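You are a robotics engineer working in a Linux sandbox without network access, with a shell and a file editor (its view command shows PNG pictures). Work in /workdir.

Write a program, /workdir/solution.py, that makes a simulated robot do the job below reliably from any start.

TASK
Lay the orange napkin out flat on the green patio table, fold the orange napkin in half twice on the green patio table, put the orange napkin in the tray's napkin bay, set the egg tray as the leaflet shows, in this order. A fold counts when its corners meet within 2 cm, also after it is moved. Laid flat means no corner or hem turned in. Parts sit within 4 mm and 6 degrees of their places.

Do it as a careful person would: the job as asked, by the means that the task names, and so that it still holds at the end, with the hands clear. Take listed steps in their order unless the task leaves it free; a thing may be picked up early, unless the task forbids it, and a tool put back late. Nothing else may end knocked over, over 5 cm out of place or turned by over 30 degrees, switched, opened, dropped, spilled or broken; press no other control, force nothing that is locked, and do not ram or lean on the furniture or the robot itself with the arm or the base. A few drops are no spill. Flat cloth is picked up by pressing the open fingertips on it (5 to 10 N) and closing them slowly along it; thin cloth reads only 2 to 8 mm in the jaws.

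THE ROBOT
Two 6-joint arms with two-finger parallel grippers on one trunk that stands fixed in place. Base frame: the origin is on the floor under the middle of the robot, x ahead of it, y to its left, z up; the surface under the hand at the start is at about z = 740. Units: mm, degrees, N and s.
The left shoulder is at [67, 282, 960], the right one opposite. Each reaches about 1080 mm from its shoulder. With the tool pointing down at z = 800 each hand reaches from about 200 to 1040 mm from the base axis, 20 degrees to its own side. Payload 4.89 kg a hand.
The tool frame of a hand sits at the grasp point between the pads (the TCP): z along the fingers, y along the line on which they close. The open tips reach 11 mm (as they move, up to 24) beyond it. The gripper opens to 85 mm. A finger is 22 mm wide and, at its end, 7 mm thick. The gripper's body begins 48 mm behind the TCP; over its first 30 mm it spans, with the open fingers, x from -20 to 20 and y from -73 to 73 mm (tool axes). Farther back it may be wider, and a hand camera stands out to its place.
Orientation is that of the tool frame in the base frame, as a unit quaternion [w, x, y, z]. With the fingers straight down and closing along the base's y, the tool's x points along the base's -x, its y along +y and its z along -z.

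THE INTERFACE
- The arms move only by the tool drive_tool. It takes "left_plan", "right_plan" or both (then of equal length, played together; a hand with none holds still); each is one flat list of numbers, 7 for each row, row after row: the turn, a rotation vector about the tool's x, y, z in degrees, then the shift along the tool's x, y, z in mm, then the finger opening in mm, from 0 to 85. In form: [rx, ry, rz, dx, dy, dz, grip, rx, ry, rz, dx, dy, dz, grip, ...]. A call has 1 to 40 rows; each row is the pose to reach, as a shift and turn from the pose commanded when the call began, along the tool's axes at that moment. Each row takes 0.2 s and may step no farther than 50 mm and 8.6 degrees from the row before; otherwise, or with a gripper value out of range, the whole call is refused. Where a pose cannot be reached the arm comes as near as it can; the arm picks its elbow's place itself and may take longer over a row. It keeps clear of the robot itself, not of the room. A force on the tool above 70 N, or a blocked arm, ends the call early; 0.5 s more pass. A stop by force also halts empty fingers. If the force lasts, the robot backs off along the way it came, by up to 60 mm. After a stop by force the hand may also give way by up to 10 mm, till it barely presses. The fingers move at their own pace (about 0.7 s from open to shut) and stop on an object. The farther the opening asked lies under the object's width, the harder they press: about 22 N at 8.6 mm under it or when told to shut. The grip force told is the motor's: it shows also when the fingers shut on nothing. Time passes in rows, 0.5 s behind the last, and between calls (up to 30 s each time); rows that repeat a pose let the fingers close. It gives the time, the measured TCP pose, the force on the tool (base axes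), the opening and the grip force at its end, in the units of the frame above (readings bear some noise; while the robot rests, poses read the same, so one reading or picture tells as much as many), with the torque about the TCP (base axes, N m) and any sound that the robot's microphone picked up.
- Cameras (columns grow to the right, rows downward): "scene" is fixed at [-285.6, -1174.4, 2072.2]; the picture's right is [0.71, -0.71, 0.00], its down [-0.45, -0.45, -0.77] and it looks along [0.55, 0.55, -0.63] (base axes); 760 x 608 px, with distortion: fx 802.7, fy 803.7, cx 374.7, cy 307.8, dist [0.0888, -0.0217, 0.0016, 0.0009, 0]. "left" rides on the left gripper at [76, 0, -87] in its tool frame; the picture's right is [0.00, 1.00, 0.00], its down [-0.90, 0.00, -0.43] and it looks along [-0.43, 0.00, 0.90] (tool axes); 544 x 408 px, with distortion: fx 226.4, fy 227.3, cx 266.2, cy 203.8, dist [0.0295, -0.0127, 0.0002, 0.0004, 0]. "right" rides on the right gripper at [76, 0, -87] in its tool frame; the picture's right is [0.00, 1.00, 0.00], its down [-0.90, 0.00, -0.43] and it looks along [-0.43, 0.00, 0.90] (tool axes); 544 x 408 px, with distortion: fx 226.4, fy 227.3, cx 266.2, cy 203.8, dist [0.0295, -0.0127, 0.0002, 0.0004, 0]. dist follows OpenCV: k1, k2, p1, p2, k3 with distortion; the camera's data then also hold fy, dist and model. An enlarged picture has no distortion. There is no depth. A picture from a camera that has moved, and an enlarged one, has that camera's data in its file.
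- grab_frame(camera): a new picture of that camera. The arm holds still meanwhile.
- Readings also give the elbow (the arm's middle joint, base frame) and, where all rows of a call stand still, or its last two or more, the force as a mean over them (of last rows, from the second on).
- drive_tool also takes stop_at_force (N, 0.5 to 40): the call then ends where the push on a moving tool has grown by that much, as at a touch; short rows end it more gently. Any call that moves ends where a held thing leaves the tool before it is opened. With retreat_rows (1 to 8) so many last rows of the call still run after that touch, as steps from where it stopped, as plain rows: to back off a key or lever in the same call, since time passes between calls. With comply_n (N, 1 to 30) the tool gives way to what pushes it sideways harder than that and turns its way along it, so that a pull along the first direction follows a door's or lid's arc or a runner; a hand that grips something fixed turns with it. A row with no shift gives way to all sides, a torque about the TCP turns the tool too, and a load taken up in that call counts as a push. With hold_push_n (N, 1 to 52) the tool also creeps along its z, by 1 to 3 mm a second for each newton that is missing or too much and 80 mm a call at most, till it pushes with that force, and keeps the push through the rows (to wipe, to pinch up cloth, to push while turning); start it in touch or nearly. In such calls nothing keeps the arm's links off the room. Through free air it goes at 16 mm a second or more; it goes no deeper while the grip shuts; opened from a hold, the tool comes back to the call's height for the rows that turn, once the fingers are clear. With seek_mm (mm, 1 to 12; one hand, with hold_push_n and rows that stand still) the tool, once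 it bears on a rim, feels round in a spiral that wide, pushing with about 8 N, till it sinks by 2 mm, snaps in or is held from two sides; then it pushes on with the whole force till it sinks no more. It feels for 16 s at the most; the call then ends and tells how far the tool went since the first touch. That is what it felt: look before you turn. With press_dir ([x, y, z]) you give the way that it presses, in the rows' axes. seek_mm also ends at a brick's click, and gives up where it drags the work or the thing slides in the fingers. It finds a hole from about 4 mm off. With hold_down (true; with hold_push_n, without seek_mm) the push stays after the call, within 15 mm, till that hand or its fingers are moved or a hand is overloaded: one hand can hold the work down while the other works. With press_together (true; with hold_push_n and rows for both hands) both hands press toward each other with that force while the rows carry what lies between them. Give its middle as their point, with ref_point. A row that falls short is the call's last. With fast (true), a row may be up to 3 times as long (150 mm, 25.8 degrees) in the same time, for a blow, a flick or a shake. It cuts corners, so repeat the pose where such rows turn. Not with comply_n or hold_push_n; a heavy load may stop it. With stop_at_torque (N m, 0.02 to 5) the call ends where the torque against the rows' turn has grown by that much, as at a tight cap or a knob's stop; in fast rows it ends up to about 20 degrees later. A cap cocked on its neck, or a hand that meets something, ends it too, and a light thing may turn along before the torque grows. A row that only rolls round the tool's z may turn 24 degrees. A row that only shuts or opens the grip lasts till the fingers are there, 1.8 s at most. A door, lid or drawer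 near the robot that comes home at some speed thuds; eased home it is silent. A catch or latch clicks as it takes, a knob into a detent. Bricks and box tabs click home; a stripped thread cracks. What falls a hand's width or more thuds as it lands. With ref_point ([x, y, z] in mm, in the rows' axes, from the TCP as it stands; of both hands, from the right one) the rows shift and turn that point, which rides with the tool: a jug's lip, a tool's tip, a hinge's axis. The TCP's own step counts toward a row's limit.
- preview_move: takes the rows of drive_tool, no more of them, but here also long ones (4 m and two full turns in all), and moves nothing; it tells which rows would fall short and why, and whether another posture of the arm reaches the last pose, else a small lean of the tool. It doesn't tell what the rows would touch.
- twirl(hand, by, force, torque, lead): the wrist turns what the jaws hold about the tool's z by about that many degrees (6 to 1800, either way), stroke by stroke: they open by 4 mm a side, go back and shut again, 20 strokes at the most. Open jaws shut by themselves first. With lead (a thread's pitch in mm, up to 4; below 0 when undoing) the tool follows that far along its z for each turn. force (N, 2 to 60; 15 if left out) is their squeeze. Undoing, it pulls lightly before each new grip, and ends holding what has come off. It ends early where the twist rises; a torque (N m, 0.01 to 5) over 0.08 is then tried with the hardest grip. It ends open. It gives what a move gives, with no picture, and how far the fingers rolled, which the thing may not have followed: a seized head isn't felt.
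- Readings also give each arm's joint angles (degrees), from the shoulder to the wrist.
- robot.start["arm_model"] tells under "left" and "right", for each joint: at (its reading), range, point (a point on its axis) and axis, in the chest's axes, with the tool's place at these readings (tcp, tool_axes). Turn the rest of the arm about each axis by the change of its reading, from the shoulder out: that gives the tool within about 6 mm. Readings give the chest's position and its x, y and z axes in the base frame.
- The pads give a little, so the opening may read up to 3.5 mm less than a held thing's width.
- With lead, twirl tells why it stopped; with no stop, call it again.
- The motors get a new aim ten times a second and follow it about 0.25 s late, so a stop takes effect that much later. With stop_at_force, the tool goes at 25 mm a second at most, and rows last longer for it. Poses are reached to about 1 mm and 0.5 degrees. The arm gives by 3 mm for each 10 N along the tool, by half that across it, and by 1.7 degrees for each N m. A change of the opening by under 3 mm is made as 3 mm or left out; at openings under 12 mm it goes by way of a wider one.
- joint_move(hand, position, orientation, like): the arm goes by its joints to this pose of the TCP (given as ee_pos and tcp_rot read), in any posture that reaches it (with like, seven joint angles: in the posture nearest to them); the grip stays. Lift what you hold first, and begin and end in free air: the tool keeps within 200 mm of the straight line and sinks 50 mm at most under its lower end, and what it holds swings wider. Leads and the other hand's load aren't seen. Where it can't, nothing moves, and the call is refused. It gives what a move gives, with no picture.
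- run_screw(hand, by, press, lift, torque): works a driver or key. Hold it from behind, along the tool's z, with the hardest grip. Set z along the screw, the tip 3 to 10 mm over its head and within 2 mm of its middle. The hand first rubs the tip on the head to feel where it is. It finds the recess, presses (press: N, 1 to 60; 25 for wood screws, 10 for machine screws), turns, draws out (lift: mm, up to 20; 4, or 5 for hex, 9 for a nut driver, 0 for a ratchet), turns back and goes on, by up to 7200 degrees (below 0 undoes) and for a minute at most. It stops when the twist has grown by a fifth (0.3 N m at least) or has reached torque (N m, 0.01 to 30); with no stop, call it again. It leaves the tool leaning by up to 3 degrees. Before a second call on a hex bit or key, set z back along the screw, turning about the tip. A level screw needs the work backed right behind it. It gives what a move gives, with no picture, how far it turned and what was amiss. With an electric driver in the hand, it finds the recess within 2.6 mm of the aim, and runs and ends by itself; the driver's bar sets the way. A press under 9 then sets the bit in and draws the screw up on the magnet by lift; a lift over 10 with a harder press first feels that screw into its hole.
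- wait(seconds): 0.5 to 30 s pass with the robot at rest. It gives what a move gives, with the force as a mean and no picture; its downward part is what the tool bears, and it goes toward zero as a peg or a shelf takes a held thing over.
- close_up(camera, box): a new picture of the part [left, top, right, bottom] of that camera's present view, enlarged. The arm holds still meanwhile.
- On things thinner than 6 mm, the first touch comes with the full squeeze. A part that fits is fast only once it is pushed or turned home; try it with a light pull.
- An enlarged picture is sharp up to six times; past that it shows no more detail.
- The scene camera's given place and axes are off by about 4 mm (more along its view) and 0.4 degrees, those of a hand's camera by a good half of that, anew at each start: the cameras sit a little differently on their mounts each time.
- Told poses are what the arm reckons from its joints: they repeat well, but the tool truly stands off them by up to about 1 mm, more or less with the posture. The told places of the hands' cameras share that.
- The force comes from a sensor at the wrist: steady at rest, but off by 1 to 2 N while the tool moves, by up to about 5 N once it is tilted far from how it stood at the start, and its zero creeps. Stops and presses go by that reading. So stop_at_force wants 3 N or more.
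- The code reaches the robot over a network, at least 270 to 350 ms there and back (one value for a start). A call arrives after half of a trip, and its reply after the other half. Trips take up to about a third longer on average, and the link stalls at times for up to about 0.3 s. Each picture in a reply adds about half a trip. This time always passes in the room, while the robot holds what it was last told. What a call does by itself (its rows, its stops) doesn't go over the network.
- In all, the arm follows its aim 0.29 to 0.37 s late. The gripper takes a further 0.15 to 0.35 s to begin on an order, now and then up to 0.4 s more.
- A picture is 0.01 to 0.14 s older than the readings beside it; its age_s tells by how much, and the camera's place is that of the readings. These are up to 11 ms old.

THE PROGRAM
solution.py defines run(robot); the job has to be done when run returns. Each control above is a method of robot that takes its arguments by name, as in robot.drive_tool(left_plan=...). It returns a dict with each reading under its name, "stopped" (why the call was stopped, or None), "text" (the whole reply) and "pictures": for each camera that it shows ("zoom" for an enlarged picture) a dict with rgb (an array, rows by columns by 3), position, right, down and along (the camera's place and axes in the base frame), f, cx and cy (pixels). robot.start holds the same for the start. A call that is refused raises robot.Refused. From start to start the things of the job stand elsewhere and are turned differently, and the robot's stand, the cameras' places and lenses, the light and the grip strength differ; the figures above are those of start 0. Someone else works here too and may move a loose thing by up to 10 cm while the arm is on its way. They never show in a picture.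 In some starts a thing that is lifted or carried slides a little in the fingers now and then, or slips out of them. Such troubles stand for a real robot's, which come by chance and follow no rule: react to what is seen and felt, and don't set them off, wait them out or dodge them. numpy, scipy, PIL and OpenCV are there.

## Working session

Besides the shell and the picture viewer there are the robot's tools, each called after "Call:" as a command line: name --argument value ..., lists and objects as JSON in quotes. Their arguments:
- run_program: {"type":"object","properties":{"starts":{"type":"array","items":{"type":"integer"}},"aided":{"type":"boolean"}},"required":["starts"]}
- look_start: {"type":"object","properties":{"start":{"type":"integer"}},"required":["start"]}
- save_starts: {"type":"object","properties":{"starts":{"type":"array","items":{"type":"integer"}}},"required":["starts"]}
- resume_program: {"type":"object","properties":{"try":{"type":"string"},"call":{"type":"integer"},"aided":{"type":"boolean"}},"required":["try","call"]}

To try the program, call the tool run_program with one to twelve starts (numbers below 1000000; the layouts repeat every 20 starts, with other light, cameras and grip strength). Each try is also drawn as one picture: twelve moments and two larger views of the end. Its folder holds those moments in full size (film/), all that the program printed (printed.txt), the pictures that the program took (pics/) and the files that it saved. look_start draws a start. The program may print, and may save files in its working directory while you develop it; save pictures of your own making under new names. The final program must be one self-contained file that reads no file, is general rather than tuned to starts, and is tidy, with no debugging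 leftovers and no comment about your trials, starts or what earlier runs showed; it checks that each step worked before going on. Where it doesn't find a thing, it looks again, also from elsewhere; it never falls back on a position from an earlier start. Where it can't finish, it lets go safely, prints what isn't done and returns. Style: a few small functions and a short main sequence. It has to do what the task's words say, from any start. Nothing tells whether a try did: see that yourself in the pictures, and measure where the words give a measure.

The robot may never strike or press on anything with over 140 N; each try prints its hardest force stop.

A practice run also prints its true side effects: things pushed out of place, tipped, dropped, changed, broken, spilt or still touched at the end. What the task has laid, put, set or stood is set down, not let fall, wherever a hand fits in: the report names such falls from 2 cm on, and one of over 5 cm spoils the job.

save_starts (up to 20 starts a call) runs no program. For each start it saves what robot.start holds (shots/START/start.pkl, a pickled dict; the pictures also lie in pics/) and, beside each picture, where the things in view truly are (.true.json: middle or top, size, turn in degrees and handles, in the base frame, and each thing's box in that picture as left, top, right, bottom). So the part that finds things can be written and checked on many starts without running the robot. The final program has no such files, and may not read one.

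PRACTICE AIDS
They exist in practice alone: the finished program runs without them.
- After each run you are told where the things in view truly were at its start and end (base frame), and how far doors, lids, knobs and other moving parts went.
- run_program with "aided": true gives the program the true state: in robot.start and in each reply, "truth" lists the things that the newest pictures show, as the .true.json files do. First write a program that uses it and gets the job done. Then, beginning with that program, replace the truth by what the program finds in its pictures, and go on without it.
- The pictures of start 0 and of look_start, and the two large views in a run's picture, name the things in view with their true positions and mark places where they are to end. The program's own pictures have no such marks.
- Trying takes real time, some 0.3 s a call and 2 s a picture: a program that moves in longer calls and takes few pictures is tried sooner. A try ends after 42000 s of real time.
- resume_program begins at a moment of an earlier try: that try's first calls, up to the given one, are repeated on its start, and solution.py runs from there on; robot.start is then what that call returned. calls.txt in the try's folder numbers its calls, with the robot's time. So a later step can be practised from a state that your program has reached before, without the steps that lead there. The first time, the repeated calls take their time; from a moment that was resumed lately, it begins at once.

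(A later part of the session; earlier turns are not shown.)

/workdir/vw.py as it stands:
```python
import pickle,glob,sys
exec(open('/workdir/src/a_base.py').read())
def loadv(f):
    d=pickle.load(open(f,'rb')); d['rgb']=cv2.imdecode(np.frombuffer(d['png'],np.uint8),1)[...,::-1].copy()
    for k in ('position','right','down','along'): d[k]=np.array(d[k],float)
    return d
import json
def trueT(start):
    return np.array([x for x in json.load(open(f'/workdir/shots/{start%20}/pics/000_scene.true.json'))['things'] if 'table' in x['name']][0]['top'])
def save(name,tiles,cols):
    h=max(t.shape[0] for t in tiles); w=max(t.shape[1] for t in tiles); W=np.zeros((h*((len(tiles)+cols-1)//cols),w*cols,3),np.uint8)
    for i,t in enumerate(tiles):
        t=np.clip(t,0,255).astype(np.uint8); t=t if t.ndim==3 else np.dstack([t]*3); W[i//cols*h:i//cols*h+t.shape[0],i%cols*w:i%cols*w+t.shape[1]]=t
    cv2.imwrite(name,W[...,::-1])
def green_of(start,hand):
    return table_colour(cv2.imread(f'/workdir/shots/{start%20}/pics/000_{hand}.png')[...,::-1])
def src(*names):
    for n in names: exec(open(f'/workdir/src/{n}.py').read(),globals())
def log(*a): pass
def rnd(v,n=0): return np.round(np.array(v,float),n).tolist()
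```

```bash
cd /workdir && cat src/d_fold.py src/f_main.py
```

```text
# ---------------------------------------------------------------- folding the napkin

SLACKS = (0, 0, 0.5, 1, 2, 3, 5, 8)  # by how much each attempt may miss a neat fold
OVERHANG = 17.0  # a hem that is slid farther out over the table's edge droops too much
MARGIN = 1.5  # how far before that edge the fingertips close
ROLL = (0, 4)  # how far each fold's upper half creeps on as it is let go
SLANT = 35.0


def slide(arms, spots, pivot, turn, place):
    """Press on the napkin at {hand: (point, yaw)} and slide a pivot of it to a place while turning it."""
    def pose(hand, height, share=0.0):
        point, yaw = spots[hand]
        radius = dist(point, pivot) * direction(heading(point - pivot) + share * turn)
        return by_tip(at(pivot + share * (place - pivot) + radius, TABLE_Z + height), tool(yaw + share * turn), 56, 56)
    arms.move(*({h: pose(h, height) if h in spots else park_pose(h) for h in HANDS} for height in (130, 30)))
    floor = touch_down(arms, spots, pose)
    shares = np.linspace(0, 1, min(37, 2 + int(max(abs(turn) / 3.5, dist(place, pivot) / 8))))
    arms.play({h: [pose(h, floor[h], share) for share in (0, 0, *shares, 1)] for h in spots}, hold_push_n=5)
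    arms.move({h: (arms.position(h) + 100 * UP, None, None) for h in spots})


def slide_out(arms, site, sheet, turn, skew=0.0):
    """Turn the sheet by so much from square and slide it till it stands out over the table's edge. Gives it as it then lies."""
    (ahead, left), (long, wide), middle, radius = sheet.axes, sheet.size > 1.5 * HALF, sheet.middle, HALF
    if long:
        ends = np.array([sheet.side(sign)[0] for sign in (1, -1)])
        ahead = across(unit(ends[1] - ends[0])) if wide else ahead
        middle = middle + (ends.mean(0) + HALF * ahead - middle) @ ahead * ahead
        spots = {h: (middle + (106 * (SIDE[h] * left - ahead) if wide else 102 * SIDE[h] * ahead - 10 * left), 0) for h in HANDS}
    elif wide:
        spots = {h: (middle + 10 * ahead + 110 * SIDE[h] * left, 90) for h in HANDS}
    else:
        spots, radius = {LEFT: (middle, -turn / 2)}, 97
    place = np.array([site.front - OVERHANG + radius - skew / 2 * long, site.lane - np.clip(site.lane, -15, 55)])
    slide(arms, spots, middle, turn - heading(ahead), place)
    return see_napkin(arms, site)


def take_overhang(arms, grips, overhang):
    """For {hand: (point, rotation)}: bring the lower finger up under the cloth that stands over the table's edge, and close.
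    A hem that is wedged crosswise is drawn straight. Gives by how far each hand drew back for that."""
    def pose(hand, back, height, opening):
        point, rotation = grips[hand]
        width, closing, along = rotation.apply(np.eye(3))
        tip = at(point - [back + 11 * abs(width[0]), 0], TABLE_Z + height) - drawn[hand] * along
        return by_tip(tip + opening / 2 * np.sign(closing[2]) * closing, rotation, opening, opening)
    drawn, path = dict.fromkeys(grips, 0), ((-20, 120), (overhang + 20, 16), (overhang - 12, -30), (0, overhang - 40), (0, -8), (4, 2))
    arms.move(*({h: pose(h, *stop, OPEN) if h in grips else park_pose(h) for h in HANDS} for stop in path[:3]))
    arms.move(*({h: pose(h, *stop, OPEN) for h in grips} for stop in path[3:]), step=10)
    openings = [OPEN, *np.linspace(OPEN, 14, 14), 14, 14, 14, 14]  # the fingers lag, so they get their orders two rows early
    arms.play({h: [(*pose(h, *path[-1], now)[:2], soon) for now, soon in zip(openings, openings[2:])] + [(*pose(h, *path[-1], 14)[:2], 0)] * 5
               for h in grips})
    for hand in [*grips] * 2:
        if arms.width(hand) > 5.8:
            drawn[hand] += 4
            position, rotation, _ = pose(hand, *path[-1], 14)
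            arms.play({hand: [(arms.position(hand), rotation, 15)] * 3 + [(position, rotation, 15)] * 3 + [(position, rotation, 0)] * 5})
    return drawn


def slip_off(arms, hands):
    """Open the leaning hands without lowering their lower fingers, and draw them up and off the cloth along their pads."""
    def path(hand):
        closing = arms.rotation(hand).apply([0, 1, 0])
        opened = arms.position(hand) + 10 * np.sign(closing[2]) * closing
        return [opened] * 4 + [opened + 34 * unit(UP - closing[2] * closing) + height * UP for height in (-5, 35, 85)]
    paths = {h: path(h) for h in hands}
    arms.move({h: (paths[h][0], None, 32) for h in hands}, rest=3)
    arms.move(*({h: (paths[h][k], None, None) for h in hands} for k in range(3, 7)), step=20)


class Fold:
    """The bringing of a sheet's near edge, which stands out over the table's edge, onto its far edge."""

    def __init__(self, site, sheet, second, skew):
        self.second, self.starts, self.ends, self.off = second, {}, {}, 0.0
        self.swerve = np.clip(sheet.middle[1] / (15 if second else 5), -12, 14)
        for hand in HANDS:
            near, far = (end - 28 * SIDE[hand] * sheet.axes[1] for end in sheet.side(SIDE[hand]))
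            bite = site.front - MARGIN - near[0]
            self.off = max(self.off, abs(bite - skew / 2 + MARGIN - OVERHANG))
            self.starts[hand], self.ends[hand] = near + bite * sheet.axes[0], far + (skew - bite - ROLL[second]) * sheet.axes[0]
            log('   fold', hand, rnd(near), rnd(far), round(bite))

    def rotation(self, hand, lean):
        """The pads stay parallel to the hem. On the short edge the wrists part, and the cameras face outward."""
        splay, yaw = (15, -90) if self.second else (0, 90)
        return Rotation.from_euler("xy", [self.swerve - splay * SIDE[hand], -lean], degrees=True) * tool(yaw * SIDE[hand])

    def pose(self, hand, degrees, lean):
        """A hand's pose so far along the arc, its fingers swinging round with the cloth till they lean back by so much."""
        start, end, (cos, sin) = self.starts[hand], self.ends[hand], direction(degrees)
        height = 8 + (9 + 2 * self.second) * degrees / 180 + 0.22 * dist(start, end) * (1 - abs(cos) + sin)
        tip = at((start + end) / 2 + cos * (start - end) / 2, TABLE_Z + height)
        return by_tip(tip, self.rotation(hand, np.interp(degrees, (30, 150), (SLANT, -lean))))

    def make(self, arms):
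        """Swing the edge over, unless a hand has missed it or holds a single hem doubled."""
        drawn = take_overhang(arms, {h: (self.starts[h], self.rotation(h, SLANT)) for h in HANDS}, OVERHANG)
        if all(arms.holds(h) and (self.second or arms.width(h) < 2.65) for h in HANDS):
            self.ends = {h: self.ends[h] + [drawn[h], 0] for h in HANDS}
            lean = next((lean for lean in (42, 34, 26, 20) if min(spare_reach(h, *self.pose(h, 180, lean)[:2]) for h in HANDS) > 45), 14)
            arms.move(*({h: self.pose(h, degrees, lean) for h in HANDS} for degrees in range(15, 181, 15)), step=20)
        slip_off(arms, HANDS)


def try_fold(arms, site, sheet, second):
    """Make a fold, again if the sheet is left as it lay. Gives the sheet as it then lies."""
    skew = np.clip(sheet.checks((1, 1))[0][1] - sheet.checks((1, -1))[0][1], -10, 10) * second
    sheet = slide_out(arms, site, sheet, -90 * second, skew)
    for tolerance in (4.5, 5, 6, 7):
        if not sheet.measures((NAPKIN, HALF if second else NAPKIN), 30):
            break
        fold = Fold(site, sheet, second, skew)
        if fold.off < tolerance:
            fold.make(arms)
            let_go(arms, site)
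            sheet = see_napkin(arms, site)
        else:
            sheet = slide_out(arms, site, sheet, 0, skew)
    return sheet


def carry_to_bay(arms, site, sheet):
    """Take all layers at the overhanging open corner, lift the napkin and lay it down in the bay, its closed corner first."""
    def pose(end, course, ahead, height):
        return {LEFT: by_tip(at(end + ahead * direction(course), height), tool(course - 90, SLANT, course))}
    corner = min(sheet.corners.values(), key=lambda point: point[0])
    course = heading(sheet.middle - corner)
    start = corner + (site.front - MARGIN - corner[0]) * direction(course)
    take_overhang(arms, {LEFT: (start, tool(course - 90, SLANT, course))}, 30)
    if arms.holds(LEFT):
        lift = [pose(start, course, ahead, TABLE_Z + height) for ahead, height in ((10, 50), (50, 130), (120, 250))]
        course = heading(site.tray.axes.sum(0))
        end = site.tray.bay - (dist(start, sheet.middle) - 5) * direction(course)
        lay = ((140, 200), (100, 150), (52, 90), (20, 45), (0, 17))
        if not arms.move(*lift, pose(end, course, 140, TRAY_FLOOR_Z + 245), step=25, rest=3):
            arms.move(*(pose(end, course, ahead, TRAY_FLOOR_Z + height) for ahead, height in lay), step=16)
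    slip_off(arms, [LEFT])


def see_bay(arms, site):
    """The sheet as it shows from above the bay, or from above its lane if it isn't there. Notes anew where the tray is."""
    low, high = site.tray.bay - 250, site.tray.bay + 150
    arms.bring(LEFT, look_pose(arms, LEFT, at(site.tray.bay - [25, 0], TRAY_FLOOR_Z), 420))
    view = arms.picture(LEFT, box_points(low, high))
    site.tray = tray_in(view) or site.tray
    sheet = napkin_in(Map(view, low, high, TRAY_FLOOR_Z + 2), site)
    return sheet if sheet and (sheet.outline > low + 4).all() else see_napkin(arms, site)


def in_bay(site, sheet):
    return np.abs((sheet.outline - site.tray.bay) @ site.tray.axes.T).max() < BAY_HALF + 3


def try_bay(arms, site, sheet):
    """Put the folded napkin into the bay, again if it is left as it lay. Gives the sheet as it then lies."""
    sheet = slide_out(arms, site, sheet, -135)
    for _ in range(3):
        carry_to_bay(arms, site, sheet)
        let_go(arms, site)
        sheet = see_bay(arms, site)
        if sheet.outline[:, 0].min() > site.front - 25 or not sheet.measures((HALF, HALF), 16):
            break
    return sheet


def stow_napkin(arms, site):
    """Lay the napkin flat, fold it twice and put it into the bay. Where a step turns out badly, unfold it and begin anew."""
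    hint = None
    for slack in SLACKS:
        sheet, stage = try_fold(arms, site, flatten(arms, site, hint), False), 1
        if sheet.neat(1, slack):
            sheet, stage = try_fold(arms, site, sheet, True), 2
        if stage == 2 and sheet.neat(2, slack):
            sheet, stage = try_bay(arms, site, sheet), 3
        if stage == 3 and sheet.neat(3, slack + 2) and in_bay(site, sheet):
            return
        hint = unfold(arms, site, sheet, STAGES[stage][1][0]) if slack < SLACKS[-1] and sheet.area < 0.6 * NAPKIN ** 2 else None
    raise Unfinished("the napkin is not folded and in its bay")


# ---------------------------------------------------------------- the job

def leave(arms, site):
    """Set down whatever is still held and take the hands away."""
    for hand in HANDS:
        if arms.holds(hand) and arms.width(hand) > 10:
            arms.go(hand, at(arms.position(hand), TABLE_Z + 20), step=4, stop_at_force=3)
            withdraw(arms, hand, arms.width(hand) + 15)
    if site:
        let_go(arms, site)
    arms.move({h: park_pose(h) for h in HANDS})


def run(robot):
    arms, site, undone = Arms(robot), None, ["fold the napkin and put it in the bay", "set the egg tray"]
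    try:
        site = Site(arms)
        calibrate_left(arms, site)
        clear_lane(arms, site)
        feel_front(arms, site)
        stow_napkin(arms, site)
        undone.pop(0)
        set_tray(arms, site)
    except (Unfinished, robot.Refused) as trouble:
        print(f"Not done: {'; '.join(undone)} ({trouble})")
    leave(arms, site)
```

```bash
cd /workdir && cat src/c_cloth.py
```

```text
# ---------------------------------------------------------------- seeing and holding the napkin

NAPKIN = 315.0
HALF = NAPKIN / 2
CHECK = NAPKIN / 8
INSET = 16.0
SIGNS = tuple(itertools.product((-1, 1), repeat=2))
PATIENCE = 4500.0  # seconds after which the napkin is not begun anew
# Flat, after each fold and in the bay: the outline's size, the corners with a hem on top, how blunt these may be,
# how far inside them the hem may end, and how much more uneven the creased sides may be.
STAGES = (((318, 318), SIGNS, 11, (-15, 15), 0),
          ((162, 321), SIGNS[2:], 12, (-15, 14), 2),
          ((162, 162), SIGNS[2:3], 14, (-12, 14), 5),
          ((160, 160), SIGNS[:1], 14, (-12, 14), 8))


def cloth_in(plan, site):
    """Where a map shows the napkin. Its paler hem counts only where it can't be the tray's wood or the floor."""
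    orange = morph((plan.red > 0.55) & (plan.red - plan.blue > 0.85) & plan.seen, cv2.MORPH_OPEN, 5)
    hem = (plan.red - plan.blue > 0.42) & morph(orange, cv2.MORPH_DILATE, 25) & ~site.tray.covers(plan.xy, 6) & (plan.xy[..., 0] > site.front + 4)
    return morph(morph(orange | hem, cv2.MORPH_CLOSE, 11), cv2.MORPH_ERODE, 3) & plan.seen


def napkin_in(plan, site):
    """The napkin on a map, or None."""
    outlines = plan.blobs(cloth_in(plan, site), 6000)
    if not outlines:
        return None
    outline = max(outlines, key=area)
    return Sheet(plan, outline if cv2.contourArea(outline.astype(np.float32), True) > 0 else outline[::-1])


def aligned(plan, front):
    """The map, shifted so that it shows the table's front edge where that was felt."""
    rows = np.abs(plan.xy[:, 0, 0] - front) < 14
    green = plan.table[rows].sum(1) - plan.table[rows][0].sum()
    if green[-1] > 100:
        shift = front - plan.xy[rows, 0, 0][-1] - 0.5 + np.clip(green / green[-1], 0, 1).sum()
        plan.low[0] += shift
        plan.xy[..., 0] += shift
    return plan


def see_napkin(arms, site):
    """The napkin from above. The right hand looks while the left one holds the napkin."""
    low, high = np.array([site.front - 60, site.lane - 260]), np.array([site.front + 450, site.lane + 220])
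    busy = arms.holds(LEFT)
    for hand, height, wider in ((RIGHT, 520, 0), (RIGHT, 600, 150)) if busy else ((LEFT, 520, 0), (RIGHT, 560, 150), (LEFT, 600, 300)):
        pose = look_pose(arms, hand, at((low + high) / 2 - [40 * busy, 70 * busy], TABLE_Z), height)
        arms.move({hand: pose}) if busy else arms.bring(hand, pose)
        view = arms.picture(hand, box_points(low - wider, high + wider))
        sheet = napkin_in(aligned(Map(view, low - [35, 70 + wider], high + [70, 110 + wider]), site.front), site)
        if sheet:
            return sheet
    raise Unfinished("the napkin is not to be seen")


def turning(points):
    edges = np.roll(points, -1, 0) - points
    angles = np.degrees(np.arctan2(edges[:, 1], edges[:, 0]))
    return wrapped(angles - np.roll(angles, 1))


class Corner:
    """A corner of an outline: its point, and the directions and lengths of the edges that leave it."""

    def __init__(self, points, i):
        self.point = points[i]
        ends = [points[i - 1], points[(i + 1) % len(points)]]
        self.edges = [unit(end - self.point) for end in ends]
        self.lengths = [dist(end, self.point) for end in ends]
        self.angle = 180 - turning(points)[i]
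        self.out = unit(self.normal(0) + self.normal(1))
        self.square = math.exp(-((self.angle - 90) / 18) ** 2) * min(1, min(self.lengths) / 60)

    def normal(self, k):
        """The outward normal of edge k."""
        return across(self.edges[k]) * (-1 if k else 1)

    def on_edge(self, k, distance):
        return self.point + distance * self.edges[k], self.normal(k)


def corners_of(outline):
    """The outline's outward corners, without those at which it hardly bends."""
    points = cv2.approxPolyDP(outline.astype(np.float32), 4.0, True)[:, 0].astype(float)
    while len(points) > 4 and np.abs(turning(points)).min() < 20:
        points = np.delete(points, np.abs(turning(points)).argmin(), 0)
    return [corner for corner in (Corner(points, i) for i in range(len(points))) if corner.angle < 165]


class Sheet:
    """The napkin's anticlockwise outline on a map, taken as a rectangle with axes, sizes and corners, keyed by their signs."""

    def __init__(self, plan, outline):
        ahead = direction((box_of(outline)[3] + 45) % 90 - 45)
        self.plan, self.outline, self.axes = plan, outline, np.array([ahead, across(ahead)])
        local = outline @ self.axes.T
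        low, high = local.min(0), local.max(0)
        self.size, self.middle, self.area = high - low, (low + high) / 2 @ self.axes, area(outline)
        hull = cv2.convexHull(outline.astype(np.float32))
        self.dent, self.dent_at = max((cv2.pointPolygonTest(hull, tuple(point), True), tuple(point)) for point in outline[::4])
        self.corners, self.blunt, self.gap = {}, {}, 0.0
        for signs in SIGNS:
            gaps = np.linalg.norm(local - np.where(np.array(signs) > 0, high, low), axis=1)
            corner = (local[gaps < gaps.min() + 35] * signs).max(0) * signs
            self.corners[signs] = corner @ self.axes
            self.gap = max(self.gap, gaps.min())
            self.blunt[signs] = np.linalg.norm(local - corner, axis=1).min()
        log('   sheet', rnd(self.size), 'area', round(self.area / NAPKIN ** 2, 3), 'gap', round(self.gap), 'blunt', rnd([*self.blunt.values()]), 'turn', round(heading(ahead)), [rnd(c) for c in self.corners.values()])

    def measures(self, size, within):
        """Whether it is a whole rectangle of this size."""
        off = max(*np.abs(self.size - size), self.gap / 2, 0.75 * max(self.blunt.values()))
        return off < within and self.area > np.prod(np.array(size) - 0.7 * within)

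    def checks(self, signs, corner=None):
        """How far inside a corner the top layer ends along each axis, going by its checks, and how regular these are."""
        steps = np.arange(20.0, 99.0)
        xy = (self.corners[signs] if corner is None else corner) - np.stack(np.meshgrid(steps, steps, indexing="ij"), -1) * signs @ self.axes
        red = cv2.remap(self.plan.red, ((xy - self.plan.low) / self.plan.cell)[..., ::-1].astype(np.float32), None, cv2.INTER_LINEAR)
        pale = np.clip(np.median(red) - red, 0, 0.3)
        pale = (pale - pale.mean()) / max(pale.std(), 1e-3)
        waves = [max(((lines * np.exp(2j * np.pi * (steps[:, None] - slant * steps) / CHECK)).mean()
                      for slant in np.linspace(-0.2, 0.2, 21)), key=abs) for lines in (pale, pale.T)]
        return np.angle(waves) / (2 * np.pi) * CHECK, np.abs(waves).min()

    def side(self, sign):
        """The near and the far end of the top layer's left or right side, as they would lie if they were quite flat."""
        far = self.corners[1, sign] - self.checks((1, sign))[0] * (1, sign) @ self.axes
        near = far - NAPKIN * self.axes[0]
        return near - self.checks((-1, sign), near)[0] * (-1, sign) @ self.axes, far

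    def neat(self, stage, slack=0):
        """Whether it lies as it should at a stage: smooth, with nothing turned in and the top layer's corners on the others."""
        size, tops, bluntest, (least, most), uneven = STAGES[stage]
        checks = {signs: self.checks(signs) for signs in self.corners}
        short = (np.array([checks[signs][0] for signs in tops]) - least) % CHECK + least
        log('   neat', stage, 'dent', round(self.dent), 'short', rnd(short), 'sc', rnd([100 * c[1] for c in checks.values()]))
        blunt = max(gap - uneven * (signs not in tops) for signs, gap in self.blunt.items())
        faults = (np.abs(self.size - size).max() - 8 - uneven / 3, (self.size - short.min(0) - size).max() - 13 - uneven / 3,
                  self.dent - 10 - uneven, blunt - bluntest, short.max() - most, -short.min() - 10)
        return max(faults) < slack and min(regular for _, regular in checks.values()) > 0.26

    def spot(self, signs, axis, inset=INSET):
        """A point near a corner, on the edge that faces along an axis, and that edge's outward normal."""
        return self.corners[signs] - inset * signs[1 - axis] * self.axes[1 - axis], signs[axis] * self.axes[axis]

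    def tip(self, signs):
        """A corner's tip and the direction in which it points."""
        out = unit(np.array(signs) @ self.axes)
        return self.corners[signs] - 5 * out, out


def pinning(grip, bite, drop, width, height):
    """The pose with the inner fingertip a bite inside the grip's edge, and the outer one lower than it by the drop."""
    point, normal, yaw = grip
    slope = drop / (max(width, 8) + 7)
    tip = at(point - (bite - width / 2) * normal, TABLE_Z + height + abs(slope) * (width / 2 + 7))
    return by_tip(tip, leaning(yaw, -math.degrees(slope) * normal), width, width)


def touch_down(arms, hands, pose):
    """Lower the hands through pose(hand, height) till each touches. Gives the heights."""
    if len(hands) > 1:
        arms.move({h: pose(h, 8) for h in hands}, step=5, stop_at_force=5)
    for hand in hands:
        arms.go(hand, *pose(hand, -6), step=4, stop_at_force=3.5)
    return {h: arms.position(h)[2] - pose(h, 0)[0][2] for h in hands}


def pinch(arms, grips, bite=28):
    """For {hand: (point on the edge, outward normal, yaw)}: pin the cloth with one fingertip and draw the other up to it."""
    def pose(hand, height, width=bite + 8):
        return pinning(grips[hand], bite, 0.0, width, height)
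    idle = {h: park_pose(h) for h in HANDS if not arms.holds(h)}
    arms.move(*({**idle, **{h: pose(h, height) for h in grips}} for height in (130, 36)))
    floor = touch_down(arms, grips, pose)
    if max(floor.values()) > 16:
        return False
    widths = [*np.linspace(bite + 8, 0, 9)[1:], 0]
    arms.play({h: [pose(h, floor[h], w) for w in widths] for h in grips}, hold_push_n=7)
    arms.move({h: (arms.position(h) + 1.5 * UP, None, None) for h in grips}, rest=2)
    return all(map(arms.holds, grips))


def stroke(arms, spots, span=54):
    """For {hand: (point on the edge, outward normal)}: pin the cloth with one fingertip and sweep the other out to that edge.
    What is turned up lies down, and no layer is dragged along."""
    def pose(hand, height, width=14):
        return pinning((*spots[hand], closing_yaw(spots[hand][1], -75 * SIDE[hand])), span, -1.0, width, height)
    arms.move({**{h: park_pose(h) for h in HANDS}, **{h: pose(h, 130) for h in spots}}, {h: pose(h, 30) for h in spots})
    floor = touch_down(arms, spots, pose)
    widths = [14, 14, *range(14, span - 3, 4), span - 3, span - 3]
    arms.play({h: [pose(h, floor[h], w) for w in widths] for h in spots}, hold_push_n=6)
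    arms.move({h: (arms.position(h) + 130 * UP, None, None) for h in spots})


def let_go(arms, site):
    """Free the hands. What still hangs from them is first laid down on the table."""
    def release(hands):
        if hands:
            low = {h: (at(arms.position(h), min(arms.position(h)[2], TABLE_Z + 80)) if arms.holds(h) else None, None, None) for h in hands}
            high = {h: (at(arms.position(h), max(arms.position(h)[2], LOOK_Z)), None, None) for h in hands}
            arms.move(low, {h: (None, None, 40) for h in hands}, high, step=30)
            arms.move({h: park_pose(h) for h in hands})
    hanging = [h for h in HANDS if arms.holds(h) and arms.position(h)[2] > TABLE_Z + 170]
    release([h for h in HANDS if h not in hanging and arms.grip[h] < 50])
    if hanging:
        arms.move(*({h: (np.array([site.front + x, site.lane + 130 * SIDE[h] * (len(hanging) - 1), z]), None, None) for h in hanging}
                    for x, z in ((110, 1130), (130, 1000), (270, TABLE_Z + 50))), step=30)
    release(hanging)


# ---------------------------------------------------------------- laying the napkin flat

def take_corner(arms, site, outline, hint, missed):
    """With the left hand, pinch the tip of the napkin that looks most like one of its own corners. Notes a miss."""
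    def handy(corner):
        free = not site.tray.covers(corner.point, 30) or np.abs(site.tray.axes @ (corner.point - site.tray.bay)).max() < BAY_HALF - 15
        return free and spare_reach(LEFT, at(corner.point, 880)) > 5 and corner.point[0] > site.front + 5

    def merit(corner):
        near = 0 if hint is None else 1.5 * math.exp(-dist(corner.point, hint) / 30)
        tried = sum(dist(corner.point, point) < 25 for point in missed)
        return corner.square + near - 0.6 * tried + (180 - corner.angle + dist(corner.point, outline.mean(0))) / 300
    corner = max(filter(handy, corners_of(outline)), key=merit, default=None)
    point, out = (corner.point, corner.out) if corner else (outline.mean(0) + [0, 14], direction(90))
    taken = pinch(arms, {LEFT: (point, out, closing_yaw(out, 0))}, 28 + min(12 * len(missed), 24))
    missed.append(point)
    return taken


def tail_of(outline):
    """The outline's corner farthest to the right. Where its tip is curled, the corner that its flanks would form."""
    corner = min(corners_of(outline), key=lambda c: c.point[1])
    tip = outline[outline[:, 1] < outline[:, 1].min() + 8].mean(0)
    ring = np.roll(outline, -np.linalg.norm(outline - tip, axis=1).argmin(), 0)
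    (a, b), (c, d) = ([side[np.argmax(np.linalg.norm(side - ring[0], axis=1) > r)] for r in (40, 85)] for side in (ring[::-1], ring))
    onward = np.linalg.lstsq(np.array([a - b, d - c]).T, c - a, rcond=None)[0][0]
    return corner if corner.angle < 120 else Corner(np.array([b, a + np.clip(onward, 0, 1.2) * (a - b), d]), 1)


def lay_tail(arms, site, yaw, short=False):
    """Hang the napkin from the left hand and draw it out to the left, so that its farthest corner trails. Gives that corner."""
    def pose(out, height, lean):
        return {LEFT: by_tip(np.array([site.front + 125, site.lane + out, TABLE_Z + height]), tool(yaw, lean, -90))}
    lift = 250 if site.tray.covers(arms.position(LEFT)[:2]) and arms.position(LEFT)[2] < LOOK_Z else 60
    arms.move({LEFT: (arms.position(LEFT) + lift * UP, None, None), RIGHT: park_pose(RIGHT)}, pose(20, 400, 35), pose(-20, 500, 50), step=35)
    arms.move(pose(-170, 500, 55), step=25, rest=4)
    path = ((-150, 330, 55), (0, 170, 45), (140, 60, 35)) if short else ((-150, 460, 55), (110, 290, 45), (330, 120, 35))
    arms.move(*(pose(*stop) for stop in path), step=25)
    return tail_of(see_napkin(arms, site).outline) if arms.holds(LEFT) else None


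def lay_across(arms, site, rotations, span, beyond):
    """Hang the napkin between both hands, draw it taut and drag it over the table's front edge to so far beyond its spot."""
    def poses(x, z, width):
        points = {h: np.array([x, site.lane + SIDE[h] * width / 2, z]) for h in HANDS}
        rise = next(r for r in range(0, 400, 10) if all(spare_reach(h, points[h] + r * UP, rotations[h]) < CRAMPED - 40 for h in HANDS))
        return {h: (points[h] + rise * UP, rotations[h], None) for h in HANDS}
    front, end = site.front, site.spread[0] + beyond
    arms.move({h: (arms.position(h) + 60 * UP, None, None) for h in HANDS}, poses(front + 110, 1090, span - 25), step=35)
    if not all(map(arms.holds, HANDS)):
        return False
    taut = arms.move(poses(front + 110, 1090, span + 14), step=4, stop_at_force=3)
    span = dist(arms.position(LEFT), arms.position(RIGHT)) - (6 if taut else 10)
    path = ((front - 45, 1085), (front - 45, 960), (front + 20, 840), (front + 90, 815), (end - 60, 800), (end, TABLE_Z + 32))
    return all(map(arms.holds, HANDS)) and not arms.move(*(poses(x, z, span) for x, z in path), step=28) and all(map(arms.holds, HANDS))


def slide_off(arms, hands):
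    """Open the hands that hold the far hem low over the table and draw them on, so that the hem falls flat."""
    path = ((0, 0, 0), (30, 0, 6), (36, 25 if len(hands) == 1 else 0, 100))
    arms.move(*({h: (arms.position(h) + shift, None, 30) for h in hands} for shift in path), step=30)


def spread_from_corner(arms, site):
    """With one corner in the left hand, find its neighbour and lay the napkin out by the two. Gives a corner that it saw."""
    for yaw in (0, -125):
        tail = lay_tail(arms, site, yaw)
        if tail is None:
            return None
        log('   tail', rnd(tail.point), round(tail.angle), rnd(tail.lengths), round(dist(tail.point, arms.position(LEFT))))
        length = dist(tail.point, arms.position(LEFT))
        if length < 260:
            tail = lay_tail(arms, site, yaw, short=True)
            return tail and tail.point
        if abs(tail.angle - 90) < 30 or length < 310:
            break
    if abs(tail.angle - 90) > 30 or length < 335:
        return tail.point
    far = int(tail.edges[1][0] > tail.edges[0][0])
    point, normal = tail.on_edge(far, min(75, tail.lengths[far] - 5))
    helper = closing_yaw(normal, 0)
    if not pinch(arms, {RIGHT: (point, normal, helper)}):
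        return tail.point
    if not lay_across(arms, site, {LEFT: tool(yaw, 30, -90), RIGHT: tool(helper, 20, 90)}, 350, 90):
        return None
    slide_off(arms, [RIGHT])
    corner = min(corners_of(see_napkin(arms, site).outline), key=lambda c: c.point[0])
    log('   neighbour', rnd(corner.point), round(corner.angle), rnd(corner.lengths), round(dist(corner.point, arms.position(LEFT))))
    point, normal = corner.on_edge(int(corner.edges[1][1] > corner.edges[0][1]), INSET)
    if not pinch(arms, {RIGHT: (point, normal, closing_yaw(normal, 45))}):
        return corner.point
    if lay_across(arms, site, {LEFT: tool(-90 if yaw else 90, 30, -90), RIGHT: tool(90)}, 272, 130):
        slide_off(arms, HANDS)
    return None


def near_hem(sheet):
    """The left and the right end of the napkin's near hem if that shows whole, or None."""
    if sheet.measures((NAPKIN - 10, NAPKIN), 32):
        return [sheet.corners[-1, side] + max(0, 1.4 * sheet.blunt[-1, side] - INSET) * sheet.axes[0] for side in (1, -1)]
    near = sorted(corners_of(sheet.outline), key=lambda c: c.point[0])[:2]
    if abs(dist(near[0].point, near[1].point) - NAPKIN) < 14 and min(c.square for c in near) > 0.6:
        return sorted((c.point for c in near), key=lambda point: -point[1])
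    return None


def spread_by_hem(arms, site, left, right):
    """Lay the napkin out by the ends of its near hem. That turns it over, and what was tucked under comes on top."""
    along = unit(left - right)
    grips = {h: (end - SIDE[h] * INSET * along, across(along), closing_yaw(across(along), -90 * SIDE[h]))
             for h, end in ((LEFT, left), (RIGHT, right))}
    if pinch(arms, grips) and lay_across(arms, site, {h: tool(-90 * SIDE[h]) for h in HANDS}, 282, 130):
        slide_off(arms, HANDS)


def smooth(arms, site, sheet):
    """Stroke turned-in side hems and the far hem outward, then what is still blunt or curled. Gives the sheet as it then lies."""
    (ahead, left), lack = sheet.axes, NAPKIN + 3 - sheet.size[1]
    for inset in (NAPKIN - 35, HALF, 20) if lack > 11 else ():
        stroke(arms, {h: (sheet.spot((-1, SIDE[h]), 1, inset)[0] + lack * SIDE[h] * left, SIDE[h] * left) for h in HANDS}, 80)
    stroke(arms, {h: (sheet.spot((-1, SIDE[h]), 0, 13)[0] + NAPKIN * ahead, ahead) for h in HANDS})
    sheet = see_napkin(arms, site)
    spots = [(*sheet.tip(signs), gap) for signs, gap in sheet.blunt.items() if gap > 8]
    if sheet.dent > 7:
        outward = max((*sheet.axes, *-sheet.axes), key=lambda axis: axis @ (sheet.dent_at - sheet.middle))
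        spots.append((sheet.dent_at + (sheet.dent + 3) * outward, outward, sheet.dent))
    for point, normal, gap in spots:
        stroke(arms, {LEFT if point[1] > site.lane else RIGHT: (point, normal)}, int(np.clip(2 * gap + 28, 60, 86)))
    return see_napkin(arms, site) if spots else sheet


def unfold(arms, site, sheet, signs):
    """Pinch up the top layer alone near its corner and spread the napkin from there. Gives a corner that it saw."""
    point, out = sheet.tip(signs)
    inside = 12 + np.clip(sheet.checks(signs)[0].max(), 0, 15)
    return spread_from_corner(arms, site) if pinch(arms, {LEFT: (point - inside * out, out, closing_yaw(out, 0))}) else None


def flatten(arms, site, hint=None):
    """Lay the napkin out flat in its lane, beginning at a corner near the hint. Gives the sheet."""
    missed, turned, smoothed = [], 0, 0
    while arms.reading["time"] < PATIENCE:
        let_go(arms, site)
        sheet = see_napkin(arms, site)
        if sheet.measures((NAPKIN - 10, NAPKIN), 28) and dist(sheet.middle, site.spread) < 32:
            sheet, smoothed = smooth(arms, site, sheet), smoothed + 1
            if sheet.neat(0, smoothed // 2):
                return sheet
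        hem = near_hem(sheet)
        turned = turned + 1 if hem and turned < 3 else 0
        if turned:
            spread_by_hem(arms, site, *hem)
        elif take_corner(arms, site, sheet.outline, hint, missed):
            hint = spread_from_corner(arms, site)
            if arms.holds(LEFT) or arms.grip[LEFT]:
                missed.clear()
    raise Unfinished("the napkin does not lie flat")
```

```bash
cd /workdir && cat src/dev.py e18.py mk.sh vv.py; cat runs/049_start133/printed.txt; cat runs/049_start133/calls.txt | tail -32; ls runs/049_start133/pics | tail -30
```

```text
# ================= DEV
import time as _t, pickle as _pk
_LOG = open('log.txt', 'a')
def log(*a): print(*a, file=_LOG, flush=True)
def truth(rep, name): return [t for t in rep.get('truth', []) if t['name'] == name]
def rnd(v, n=0): return np.round(np.array(v, float), n).tolist() if n else np.round(np.array(v, float)).astype(int).tolist()
class Spy:
    def __init__(s, r):
        s.r = r; s.start = dict(r.start); s.Refused = r.Refused; s.n = 0; s.limit = 1e9; s.t0 = _t.time(); s.last_truth = r.start; s.now = r.start
        if 'left_ee_pos' not in s.start: s.start.update({k: v for k, v in s.wait(seconds=0.5).items() if k != 'pictures'})
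        if not all(c in (s.start.get('pictures') or {}) for c in ('left', 'right', 'scene')):
            pics = {}; tr = []
            for c in ('left', 'right', 'scene'):
                rep = s.grab_frame(camera=c); pics[c] = rep['pictures'][c]; tr += rep.get('truth') or []
            s.start['pictures'] = pics; s.start['truth'] = tr
    def __getattr__(s, name):
        def call(**kw):
            if _t.time() - s.t0 > s.limit: s.limit = 1e9; raise Unfinished('dev time limit')
            rep = getattr(s.r, name)(**kw); s.n += 1
            import sys
            f = sys._getframe(1); names = []
            while f and len(names) < 2:
                if f.f_code.co_name not in ('play', 'move', 'go', 'picture', 'wrap', '<lambda>'): names.append(f.f_code.co_name)
                f = f.f_back
            if 'time' in rep:
                s.now = rep
                hs = [h for h in HANDS if h + '_plan' in kw] or HANDS
                log(f"#{s.n} {names[0]} t={rep['time']} r={_t.time()-s.t0:.0f}", *[f"{h[0].upper()}{rnd(rep[h+'_ee_pos'],1)} F{rnd(rep[h+'_contact_force'],1)} w{rep[h+'_width']} g{rep[h+'_grasp_force']}" for h in hs], ('STOP ' + rep['stopped'][:100].replace('the force on the tool changed by as much as was asked','touch').split('; the comm')[0].split('; the c')[0]) if rep['stopped'] else '',
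                    *([str(rnd(truth(rep, 'orange napkin')[0]['own_corners']))] if truth(rep, 'orange napkin') and names[0] not in ('bring', 'release', 'withdraw', 'pick', 'carry', 'lower', 'seat', 'see_lean') else []), *([f"M{rnd(rep[h+'_moment'],2)}" for h in hs] if names[0] == 'pinch' else []),
                    *[l[:200] for l in rep['text'].split('\n') if not any(l.startswith(k) for k in ('time', 'left_', 'right_', 'chest', 'left joints', 'right joints', 'stopped'))])
            else:
                nap = truth(rep, 'orange napkin'); s.last_truth = rep
                log(f"#{s.n} {names[0]} {name}", *([rnd(nap[0]['own_corners']), nap[0]['lies_open'], nap[0]['top_z']] if nap else []))
                for k, p in rep['pictures'].items():
                    near = [(t['name'], rnd(t['centre']), t.get('tilt'), t.get('yaw')) for t in rep.get('truth') or [] if 'tilt' in t and dist(t['centre'], p['position']) < 60]
                    if near and p['position'][2] < 1050: log('   TRUE', *near)
                    d = {a: b for a, b in p.items() if a != 'rgb'}; d['truth'] = rep.get('truth'); d['who'] = names; d['green'] = table_colour(s.start['pictures'][kw['camera']]['rgb']) if 'green' not in s.start and kw['camera'] in (s.start.get('pictures') or {}) else None; d['cam'] = kw.get('camera'); d['tcp'] = {h: (s.now[h + '_ee_pos'], s.now[h + '_tcp_rot']) for h in HANDS}
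                    d['png'] = cv2.imencode('.png', np.ascontiguousarray(p['rgb'][..., ::-1]))[1].tobytes()
                    _pk.dump(d, open(f'v{s.n:03d}.pkl', 'wb'))
            return rep
        return call
def true_T(rep):
    for name, key, off in (('green patio table', 'top', (0, 0)), ('egg tray', 'centre', (-142, 338)), ("tray's napkin bay", 'top', (-81, 338))):
        if truth(rep, name): return np.array([*(np.array(truth(rep, name)[0][key][:2]) - off), 740.0])
def run(robot):
    robot=Spy(robot); arms=Arms(robot); site=None
    try:
        site=Site(arms); calibrate_left(arms,site); clear_lane(arms,site); feel_front(arms,site)
        robot.limit=4500
        stow_napkin(arms,site); robot.limit=1e9; print('napkin done',robot.n)

    except Unfinished as e: log('UNFINISHED',e); print(e)
    robot.limit=1e9; leave(arms,site)
#!/bin/bash
# mk.sh [experiment files]: build solution.py; with an experiment the dev hooks are appended, without one the log lines are stripped
cd /workdir; if [ -z "$1" ]; then cat src/[a-z]_*.py | grep -vE '^\s*log\(' > solution.py; else cat src/[a-z]_*.py src/dev.py "$@" > solution.py; fi; python -m py_compile solution.py; date
#!/usr/bin/env python
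"""vv.py out cols width run:call ... : raw views with true napkin corners"""
exec(open('/workdir/vw.py').read())
tiles=[]; W=int(sys.argv[3])
for a in sys.argv[4:]:
    run,n=a.split(':'); d=loadv(f'/workdir/runs/{run}/v{int(n):03d}.pkl'); im=d['rgb'].copy(); s=W/im.shape[1]; im=cv2.resize(im,None,fx=s,fy=s,interpolation=cv2.INTER_AREA)
    for t in d['truth'] or []:
        if t['name']=='orange napkin':
            for i,p in enumerate(project(d,np.array(t['own_corners']))*s): cv2.circle(im,tuple(int(v) for v in p),3,(0,0,255),-1); cv2.putText(im,str(i),(int(p[0])+3,int(p[1])-3),0,.4,(0,0,255),1)
    cv2.putText(im,a.replace('_start','/'),(3,14),0,.5,(255,255,255),1); tiles.append(im)
H=max(t.shape[0] for t in tiles); tiles=[np.pad(t,((0,H-t.shape[0]),(0,0),(0,0))) for t in tiles]
save(sys.argv[1],tiles,int(sys.argv[2]))
strip [[669,-130,743],[353,-126,736],[357,-123,733],[666,-117,741]] xy 316 3d 316 top 754.0
 gripped [(2.0, 0), (2.0, 0)] [[666,-130,742],[354,-123,757],[357,-121,751],[666,-117,741]] xy 312 3d 312 top 762.0
True
fold2 [[666,-130,743],[661,-130,751],[652,-130,749],[666,-117,741]] xy 19 3d 21 top 760.0
 gripped [(2.7, 0)] [[355,-56,768],[354,-51,770],[357,-45,766],[371,-61,744]] xy 21 3d 33 top 770.0
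True
bay [[578,177,753],[574,182,759],[572,190,758],[599,195,747]] xy 28 3d 31 top 766.0
142 389.4 s drive_tool
143 392.1 s drive_tool
144 392.4 s close_up
145 397.4 s drive_tool
146 399.5 s drive_tool
147 406.0 s drive_tool
148 413.6 s drive_tool
149 413.9 s close_up
150 419.4 s drive_tool
151 419.8 s close_up
152 425.5 s drive_tool
153 425.8 s close_up
154 432.5 s drive_tool
155 432.8 s close_up
156 437.9 s drive_tool
157 438.2 s close_up
158 444.5 s drive_tool
159 444.9 s close_up
160 450.3 s drive_tool
161 450.6 s close_up
162 457.3 s drive_tool
163 457.7 s close_up
164 462.0 s drive_tool
165 462.3 s close_up
166 467.5 s drive_tool
167 467.8 s close_up
168 469.7 s drive_tool
169 472.2 s drive_tool
170 474.1 s drive_tool
171 476.8 s drive_tool
172 479.5 s drive_tool
173 479.8 s close_up
161_scene.json
161_scene.png
163_zoom.json
163_zoom.png
174_zoom.json
174_zoom.png
181_zoom.json
181_zoom.png
187_zoom.json
187_zoom.png
190_zoom.json
190_zoom.png
192_zoom.json
192_zoom.png
194_zoom.json
194_zoom.png
196_zoom.json
196_zoom.png
199_zoom.json
199_zoom.png
201_zoom.json
201_zoom.png
203_zoom.json
203_zoom.png
205_zoom.json
205_zoom.png
207_zoom.json
207_zoom.png
214_zoom.json
214_zoom.png
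```

```bash
cd /workdir && cut -c1-260 runs/049_start133/log.txt; ls runs/049_start133/*.pkl
```

```text
#1 __init__ grab_frame [[669, -130, 743], [353, -126, 736], [357, -123, 733], [666, -117, 741]] 0.51 754.0
#2 __init__ grab_frame [[669, -130, 743], [353, -126, 736], [357, -123, 733], [666, -117, 741]] 0.51 754.0
#3 __init__ grab_frame [[669, -130, 743], [353, -126, 736], [357, -123, 733], [666, -117, 741]] 0.51 754.0
#4 bring t=336.0 r=4 L[604.1, -67.3, 1165.2] F[1.5, -0.3, 0.2] w85.2 g0.1 R[429.8, -479.6, 1059.9] F[-0.8, 0.4, -0.1] w85.2 g0.0 
#5 see_napkin close_up [[669, -130, 743], [353, -126, 736], [357, -123, 733], [666, -117, 741]] 0.51 754.0
   sheet [324, 162] area 0.51 gap 10 blunt [7, 6, 3, 2] turn 0 [[351, -125], [352, 34], [672, -128], [674, 33]]
   fold left [349, 9] [666, 7] 20
   fold right [348, -94] [666, -97] 20
#6 take_overhang t=341.5 r=8 L[393.4, 15.2, 741.8] F[2.0, 0.2, 0.8] w85.2 g0.1 R[394.2, -96.8, 743.1] F[0.3, 0.8, -0.5] w85.2 g0.0  [[669, -130, 743], [353, -126, 736], [357, -123, 733], [666, -117, 741]]
#7 take_overhang t=343.5 r=12 L[391.4, 12.3, 774.9] F[2.2, 0.4, 0.2] w85.2 g0.1 R[391.8, -96.0, 775.0] F[0.9, 0.5, -0.3] w85.2 g0.0  [[669, -130, 743], [352, -124, 746], [355, -122, 744], [666, -117, 741]]
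#8 take_overhang t=350.2 r=36 L[354.4, 16.6, 765.6] F[2.3, -0.4, 1.6] w2.0 g36.8 R[355.7, -98.4, 767.0] F[1.9, 0.1, 2.3] w2.0 g36.9  [[666, -130, 742], [354, -123, 757], [357, -121, 751], [666, -117, 741]]
#9 make t=356.9 r=69 L[658.2, 13.7, 776.9] F[1.7, -0.5, -0.6] w2.0 g37.0 R[658.0, -102.4, 774.1] F[-2.5, 0.6, 0.2] w2.0 g37.0  [[667, -130, 743], [651, -130, 771], [645, -127, 767], [666, -117, 741]]
#10 slip_off t=358.7 r=76 L[650.7, 12.7, 783.3] F[2.0, -0.3, -0.5] w32.0 g0.0 R[649.8, -102.6, 780.3] F[-2.1, 0.4, 0.1] w32.0 g0.0  [[666, -130, 743], [652, -128, 768], [648, -128, 763], [666, -117, 741]]
#11 slip_off t=361.2 r=81 L[673.9, 13.8, 894.1] F[1.5, 0.2, -1.2] w32.0 g0.1 R[674.2, -101.7, 891.5] F[-2.1, -0.1, 0.0] w32.0 g0.1  [[666, -130, 743], [661, -130, 751], [652, -130, 749], [666, -117, 741]]
#12 release t=363.1 r=82 L[673.8, 13.7, 894.0] F[2.0, 0.1, -0.8] w40.0 g0.1 R[673.8, -101.8, 891.3] F[-2.1, 0.3, -0.1] w40.0 g0.0 
#13 release t=366.6 r=84 L[428.8, 479.0, 1061.4] F[1.1, -0.1, 0.1] w85.2 g0.0 R[430.1, -480.9, 1060.7] F[-0.8, 0.1, 0.3] w85.2 g0.0 
#14 bring t=371.0 r=87 L[603.9, -66.7, 1161.3] F[0.5, -0.1, 0.1] w85.2 g0.0 R[430.9, -479.3, 1059.9] F[-0.7, -0.5, 0.0] w85.2 g0.1 
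#15 see_napkin close_up [[666, -130, 743], [661, -130, 751], [652, -130, 749], [666, -117, 741]] 0.26 760.0
   sheet [162, 166] area 0.26 gap 6 blunt [6, 4, 5, 2] turn 0 [[508, -132], [512, 33], [670, -131], [672, 32]]
   neat 2 dent 3 short [[13, -3]] sc [33, 33, 33, 34]
#16 slide t=376.0 r=91 L[588.2, -52.1, 790.3] F[0.4, -0.1, 1.1] w55.9 g0.1 R[430.3, -480.0, 1059.8] F[-0.7, 0.1, -0.5] w85.2 g0.0  [[666, -130, 743], [661, -130, 751], [652, -130, 749], [666, -117, 741]]
#17 touch_down t=378.8 r=95 L[590.1, -50.4, 762.0] F[0.3, 0.5, 2.3] w55.9 g0.5 STOP stopped in row 10 (left hand): touch [[667, -130, 744], [661, -130, 751], [653, -130, 749], [666, -117, 741]]
#18 slide t=387.7 r=128 L[451.1, -55.1, 761.9] F[2.5, 0.2, 4.7] w56.4 g0.8  [[340, -57, 740], [344, -53, 747], [350, -47, 748], [356, -65, 728]]
#19 slide t=389.4 r=132 L[450.0, -55.2, 860.3] F[0.9, 0.1, 0.1] w55.9 g0.1  [[340, -57, 739], [343, -53, 746], [350, -46, 747], [356, -64, 728]]
#20 bring t=392.1 r=134 L[604.5, -66.4, 1164.3] F[0.6, -0.3, 0.3] w85.2 g0.1 R[430.2, -480.1, 1060.0] F[-0.2, -0.2, -0.4] w85.2 g0.0 
#21 see_napkin close_up [[340, -57, 739], [343, -53, 746], [350, -46, 747], [356, -64, 728]] 0.26 760.0
   sheet [168, 162] area 0.258 gap 12 blunt [7, 6, 3, 5] turn -45 [[338, -50], [446, 67], [452, -166], [564, -48]]
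#22 take_overhang t=397.4 r=137 L[379.1, -49.4, 743.8] F[1.0, 0.2, 1.0] w85.2 g0.0 R[430.0, -479.9, 1060.0] F[-0.7, 0.1, -0.3] w85.2 g0.1  [[340, -57, 739], [343, -53, 746], [350, -46, 747], [356, -64, 728]]
#23 take_overhang t=399.5 r=142 L[393.2, -49.7, 775.5] F[1.1, 0.8, 0.5] w85.2 g0.1  [[350, -57, 763], [351, -51, 767], [354, -45, 762], [364, -63, 743]]
#24 take_overhang t=406.0 r=165 L[356.0, -50.4, 767.6] F[1.9, 0.3, 3.4] w2.7 g36.6  [[355, -56, 768], [354, -51, 770], [357, -45, 766], [371, -61, 744]]
#25 carry_to_bay t=413.6 r=203 L[719.1, 324.8, 1007.2] F[1.1, 0.2, 0.2] w2.7 g37.0  [[723, 319, 1007], [718, 323, 1010], [716, 330, 1006], [737, 328, 983]]
#26 carry_to_bay close_up [[723, 319, 1007], [718, 323, 1010], [716, 330, 1006], [737, 328, 983]] 0.09 1010.0
#27 carry_to_bay t=419.4 r=234 L[586.4, 194.3, 782.6] F[1.2, 0.3, 1.0] w2.7 g37.0  [[590, 189, 783], [586, 193, 785], [583, 200, 781], [605, 197, 759]]
#28 carry_to_bay close_up [[591, 189, 783], [586, 193, 785], [583, 200, 781], [605, 197, 759]] 0.25 785.0
   WAY in 0 28 0.25 785.0 32 {'centre': [650.0, 255.0, 751.0]} [649, 258]
#29 carry_to_bay t=425.5 r=266 L[782.9, 395.6, 1035.2] F[0.6, -0.3, 0.1] w2.7 g36.5  [[788, 390, 1037], [784, 396, 1037], [778, 399, 1032], [784, 380, 1010]]
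#30 carry_to_bay close_up [[788, 390, 1037], [784, 396, 1037], [778, 399, 1032], [784, 380, 1010]] 0.07 1037.0
#31 carry_to_bay t=432.5 r=302 L[583.9, 196.3, 783.7] F[0.8, 0.4, 0.7] w2.7 g37.1  [[588, 190, 784], [583, 195, 786], [581, 202, 782], [602, 199, 760]]
#32 carry_to_bay close_up [[588, 190, 784], [583, 195, 786], [581, 202, 782], [602, 199, 760]] 0.25 786.0
   WAY back 1 32 0.25 786.0 32 {'centre': [648.0, 257.0, 751.0]} [649, 258]
#33 carry_to_bay t=437.9 r=328 L[747.1, 357.6, 1021.0] F[0.6, -0.3, 0.7] w2.7 g36.8  [[751, 352, 1021], [747, 356, 1023], [744, 363, 1020], [766, 360, 997]]
#34 carry_to_bay close_up [[751, 352, 1021], [747, 356, 1023], [744, 363, 1020], [766, 360, 997]] 0.1 1023.0
#35 carry_to_bay t=444.5 r=362 L[585.6, 194.8, 782.9] F[1.0, 0.4, 0.8] w2.7 g37.0  [[590, 189, 783], [585, 193, 785], [583, 200, 781], [604, 198, 759]]
#36 carry_to_bay close_up [[590, 189, 783], [585, 193, 785], [583, 200, 781], [604, 198, 759]] 0.25 785.0
   WAY d50 2 36 0.25 785.0 33 {'centre': [650.0, 255.0, 751.0]} [649, 258]
#37 carry_to_bay t=450.3 r=391 L[785.1, 391.4, 1020.9] F[0.4, -0.2, 0.4] w2.7 g36.4  [[789, 385, 1021], [785, 390, 1023], [782, 397, 1019], [804, 394, 997]]
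#38 carry_to_bay close_up [[789, 385, 1021], [785, 390, 1023], [782, 397, 1019], [804, 394, 997]] 0.09 1023.0
#39 carry_to_bay t=457.3 r=428 L[585.8, 193.4, 783.5] F[0.8, 0.4, 0.9] w2.7 g37.2  [[590, 188, 784], [585, 192, 786], [583, 199, 782], [604, 196, 760]]
#40 carry_to_bay close_up [[590, 188, 784], [585, 192, 786], [583, 199, 782], [604, 196, 760]] 0.25 786.0
   WAY d90 3 40 0.25 786.0 32 {'centre': [651.0, 254.0, 751.0]} [649, 258]
#41 carry_to_bay t=462.0 r=452 L[684.9, 295.0, 1010.5] F[0.9, 0.2, 0.0] w2.7 g37.1  [[689, 289, 1011], [684, 294, 1013], [682, 300, 1009], [703, 298, 987]]
#42 carry_to_bay close_up [[689, 289, 1011], [684, 294, 1013], [682, 300, 1009], [703, 298, 987]] 0.09 1013.0
#43 carry_to_bay t=467.5 r=480 L[584.9, 194.9, 783.7] F[1.0, 0.7, 0.9] w2.7 g37.0  [[589, 189, 784], [584, 193, 786], [582, 200, 782], [603, 198, 760]]
#44 carry_to_bay close_up [[589, 189, 784], [584, 194, 786], [582, 200, 782], [603, 198, 760]] 0.25 786.0
   WAY old 4 44 0.25 786.0 32 {'centre': [645.0, 255.0, 752.0]} [649, 258]
#45 slip_off t=469.7 r=490 L[590.0, 201.3, 788.9] F[0.3, 0.0, -0.5] w31.6 g0.1  [[587, 188, 780], [584, 196, 785], [580, 202, 782], [598, 196, 757]]
#46 slip_off t=472.2 r=496 L[577.1, 186.8, 902.3] F[0.9, 0.6, 0.1] w31.6 g0.1  [[578, 177, 753], [574, 182, 759], [572, 190, 758], [599, 195, 747]]
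#47 release t=474.1 r=497 L[577.2, 186.8, 902.2] F[1.0, 0.3, -0.1] w39.6 g0.2 
#48 release t=476.8 r=499 L[431.2, 480.2, 1060.2] F[0.8, 0.2, 0.2] w85.2 g0.0 
#49 bring t=479.5 r=501 L[685.1, 257.3, 1065.1] F[1.0, -0.3, -0.1] w85.2 g0.1 R[429.9, -480.4, 1059.9] F[0.1, 0.2, -0.4] w85.2 g0.0 
#50 see_bay close_up [[578, 177, 753], [574, 182, 759], [572, 190, 758], [599, 195, 747]] 0.25 766.0
   sheet [161, 158] area 0.241 gap 11 blunt [9, 4, 4, 4] turn 0 [[567, 177], [565, 334], [720, 177], [726, 334]]
   neat 3 dent 5 short [[-5, 10]] sc [31, 32, 31, 32]
runs/049_start133/v001.pkl
runs/049_start133/v002.pkl
runs/049_start133/v003.pkl
runs/049_start133/v005.pkl
runs/049_start133/v015.pkl
runs/049_start133/v021.pkl
runs/049_start133/v026.pkl
runs/049_start133/v028.pkl
runs/049_start133/v030.pkl
runs/049_start133/v032.pkl
runs/049_start133/v034.pkl
runs/049_start133/v036.pkl
runs/049_start133/v038.pkl
runs/049_start133/v040.pkl
runs/049_start133/v042.pkl
runs/049_start133/v044.pkl
runs/049_start133/v050.pkl
```

```bash
cd /workdir && rm -f v/a.png; ./vv.py v/a.png 5 330 049_start133:26 049_start133:30 049_start133:34 049_start133:38 049_start133:42 049_start133:28 049_start133:32 049_start133:36 049_start133:40 049_start133:44 049_start133:15 049_start133:21 049_start133:50
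```

```text
(no output)
```

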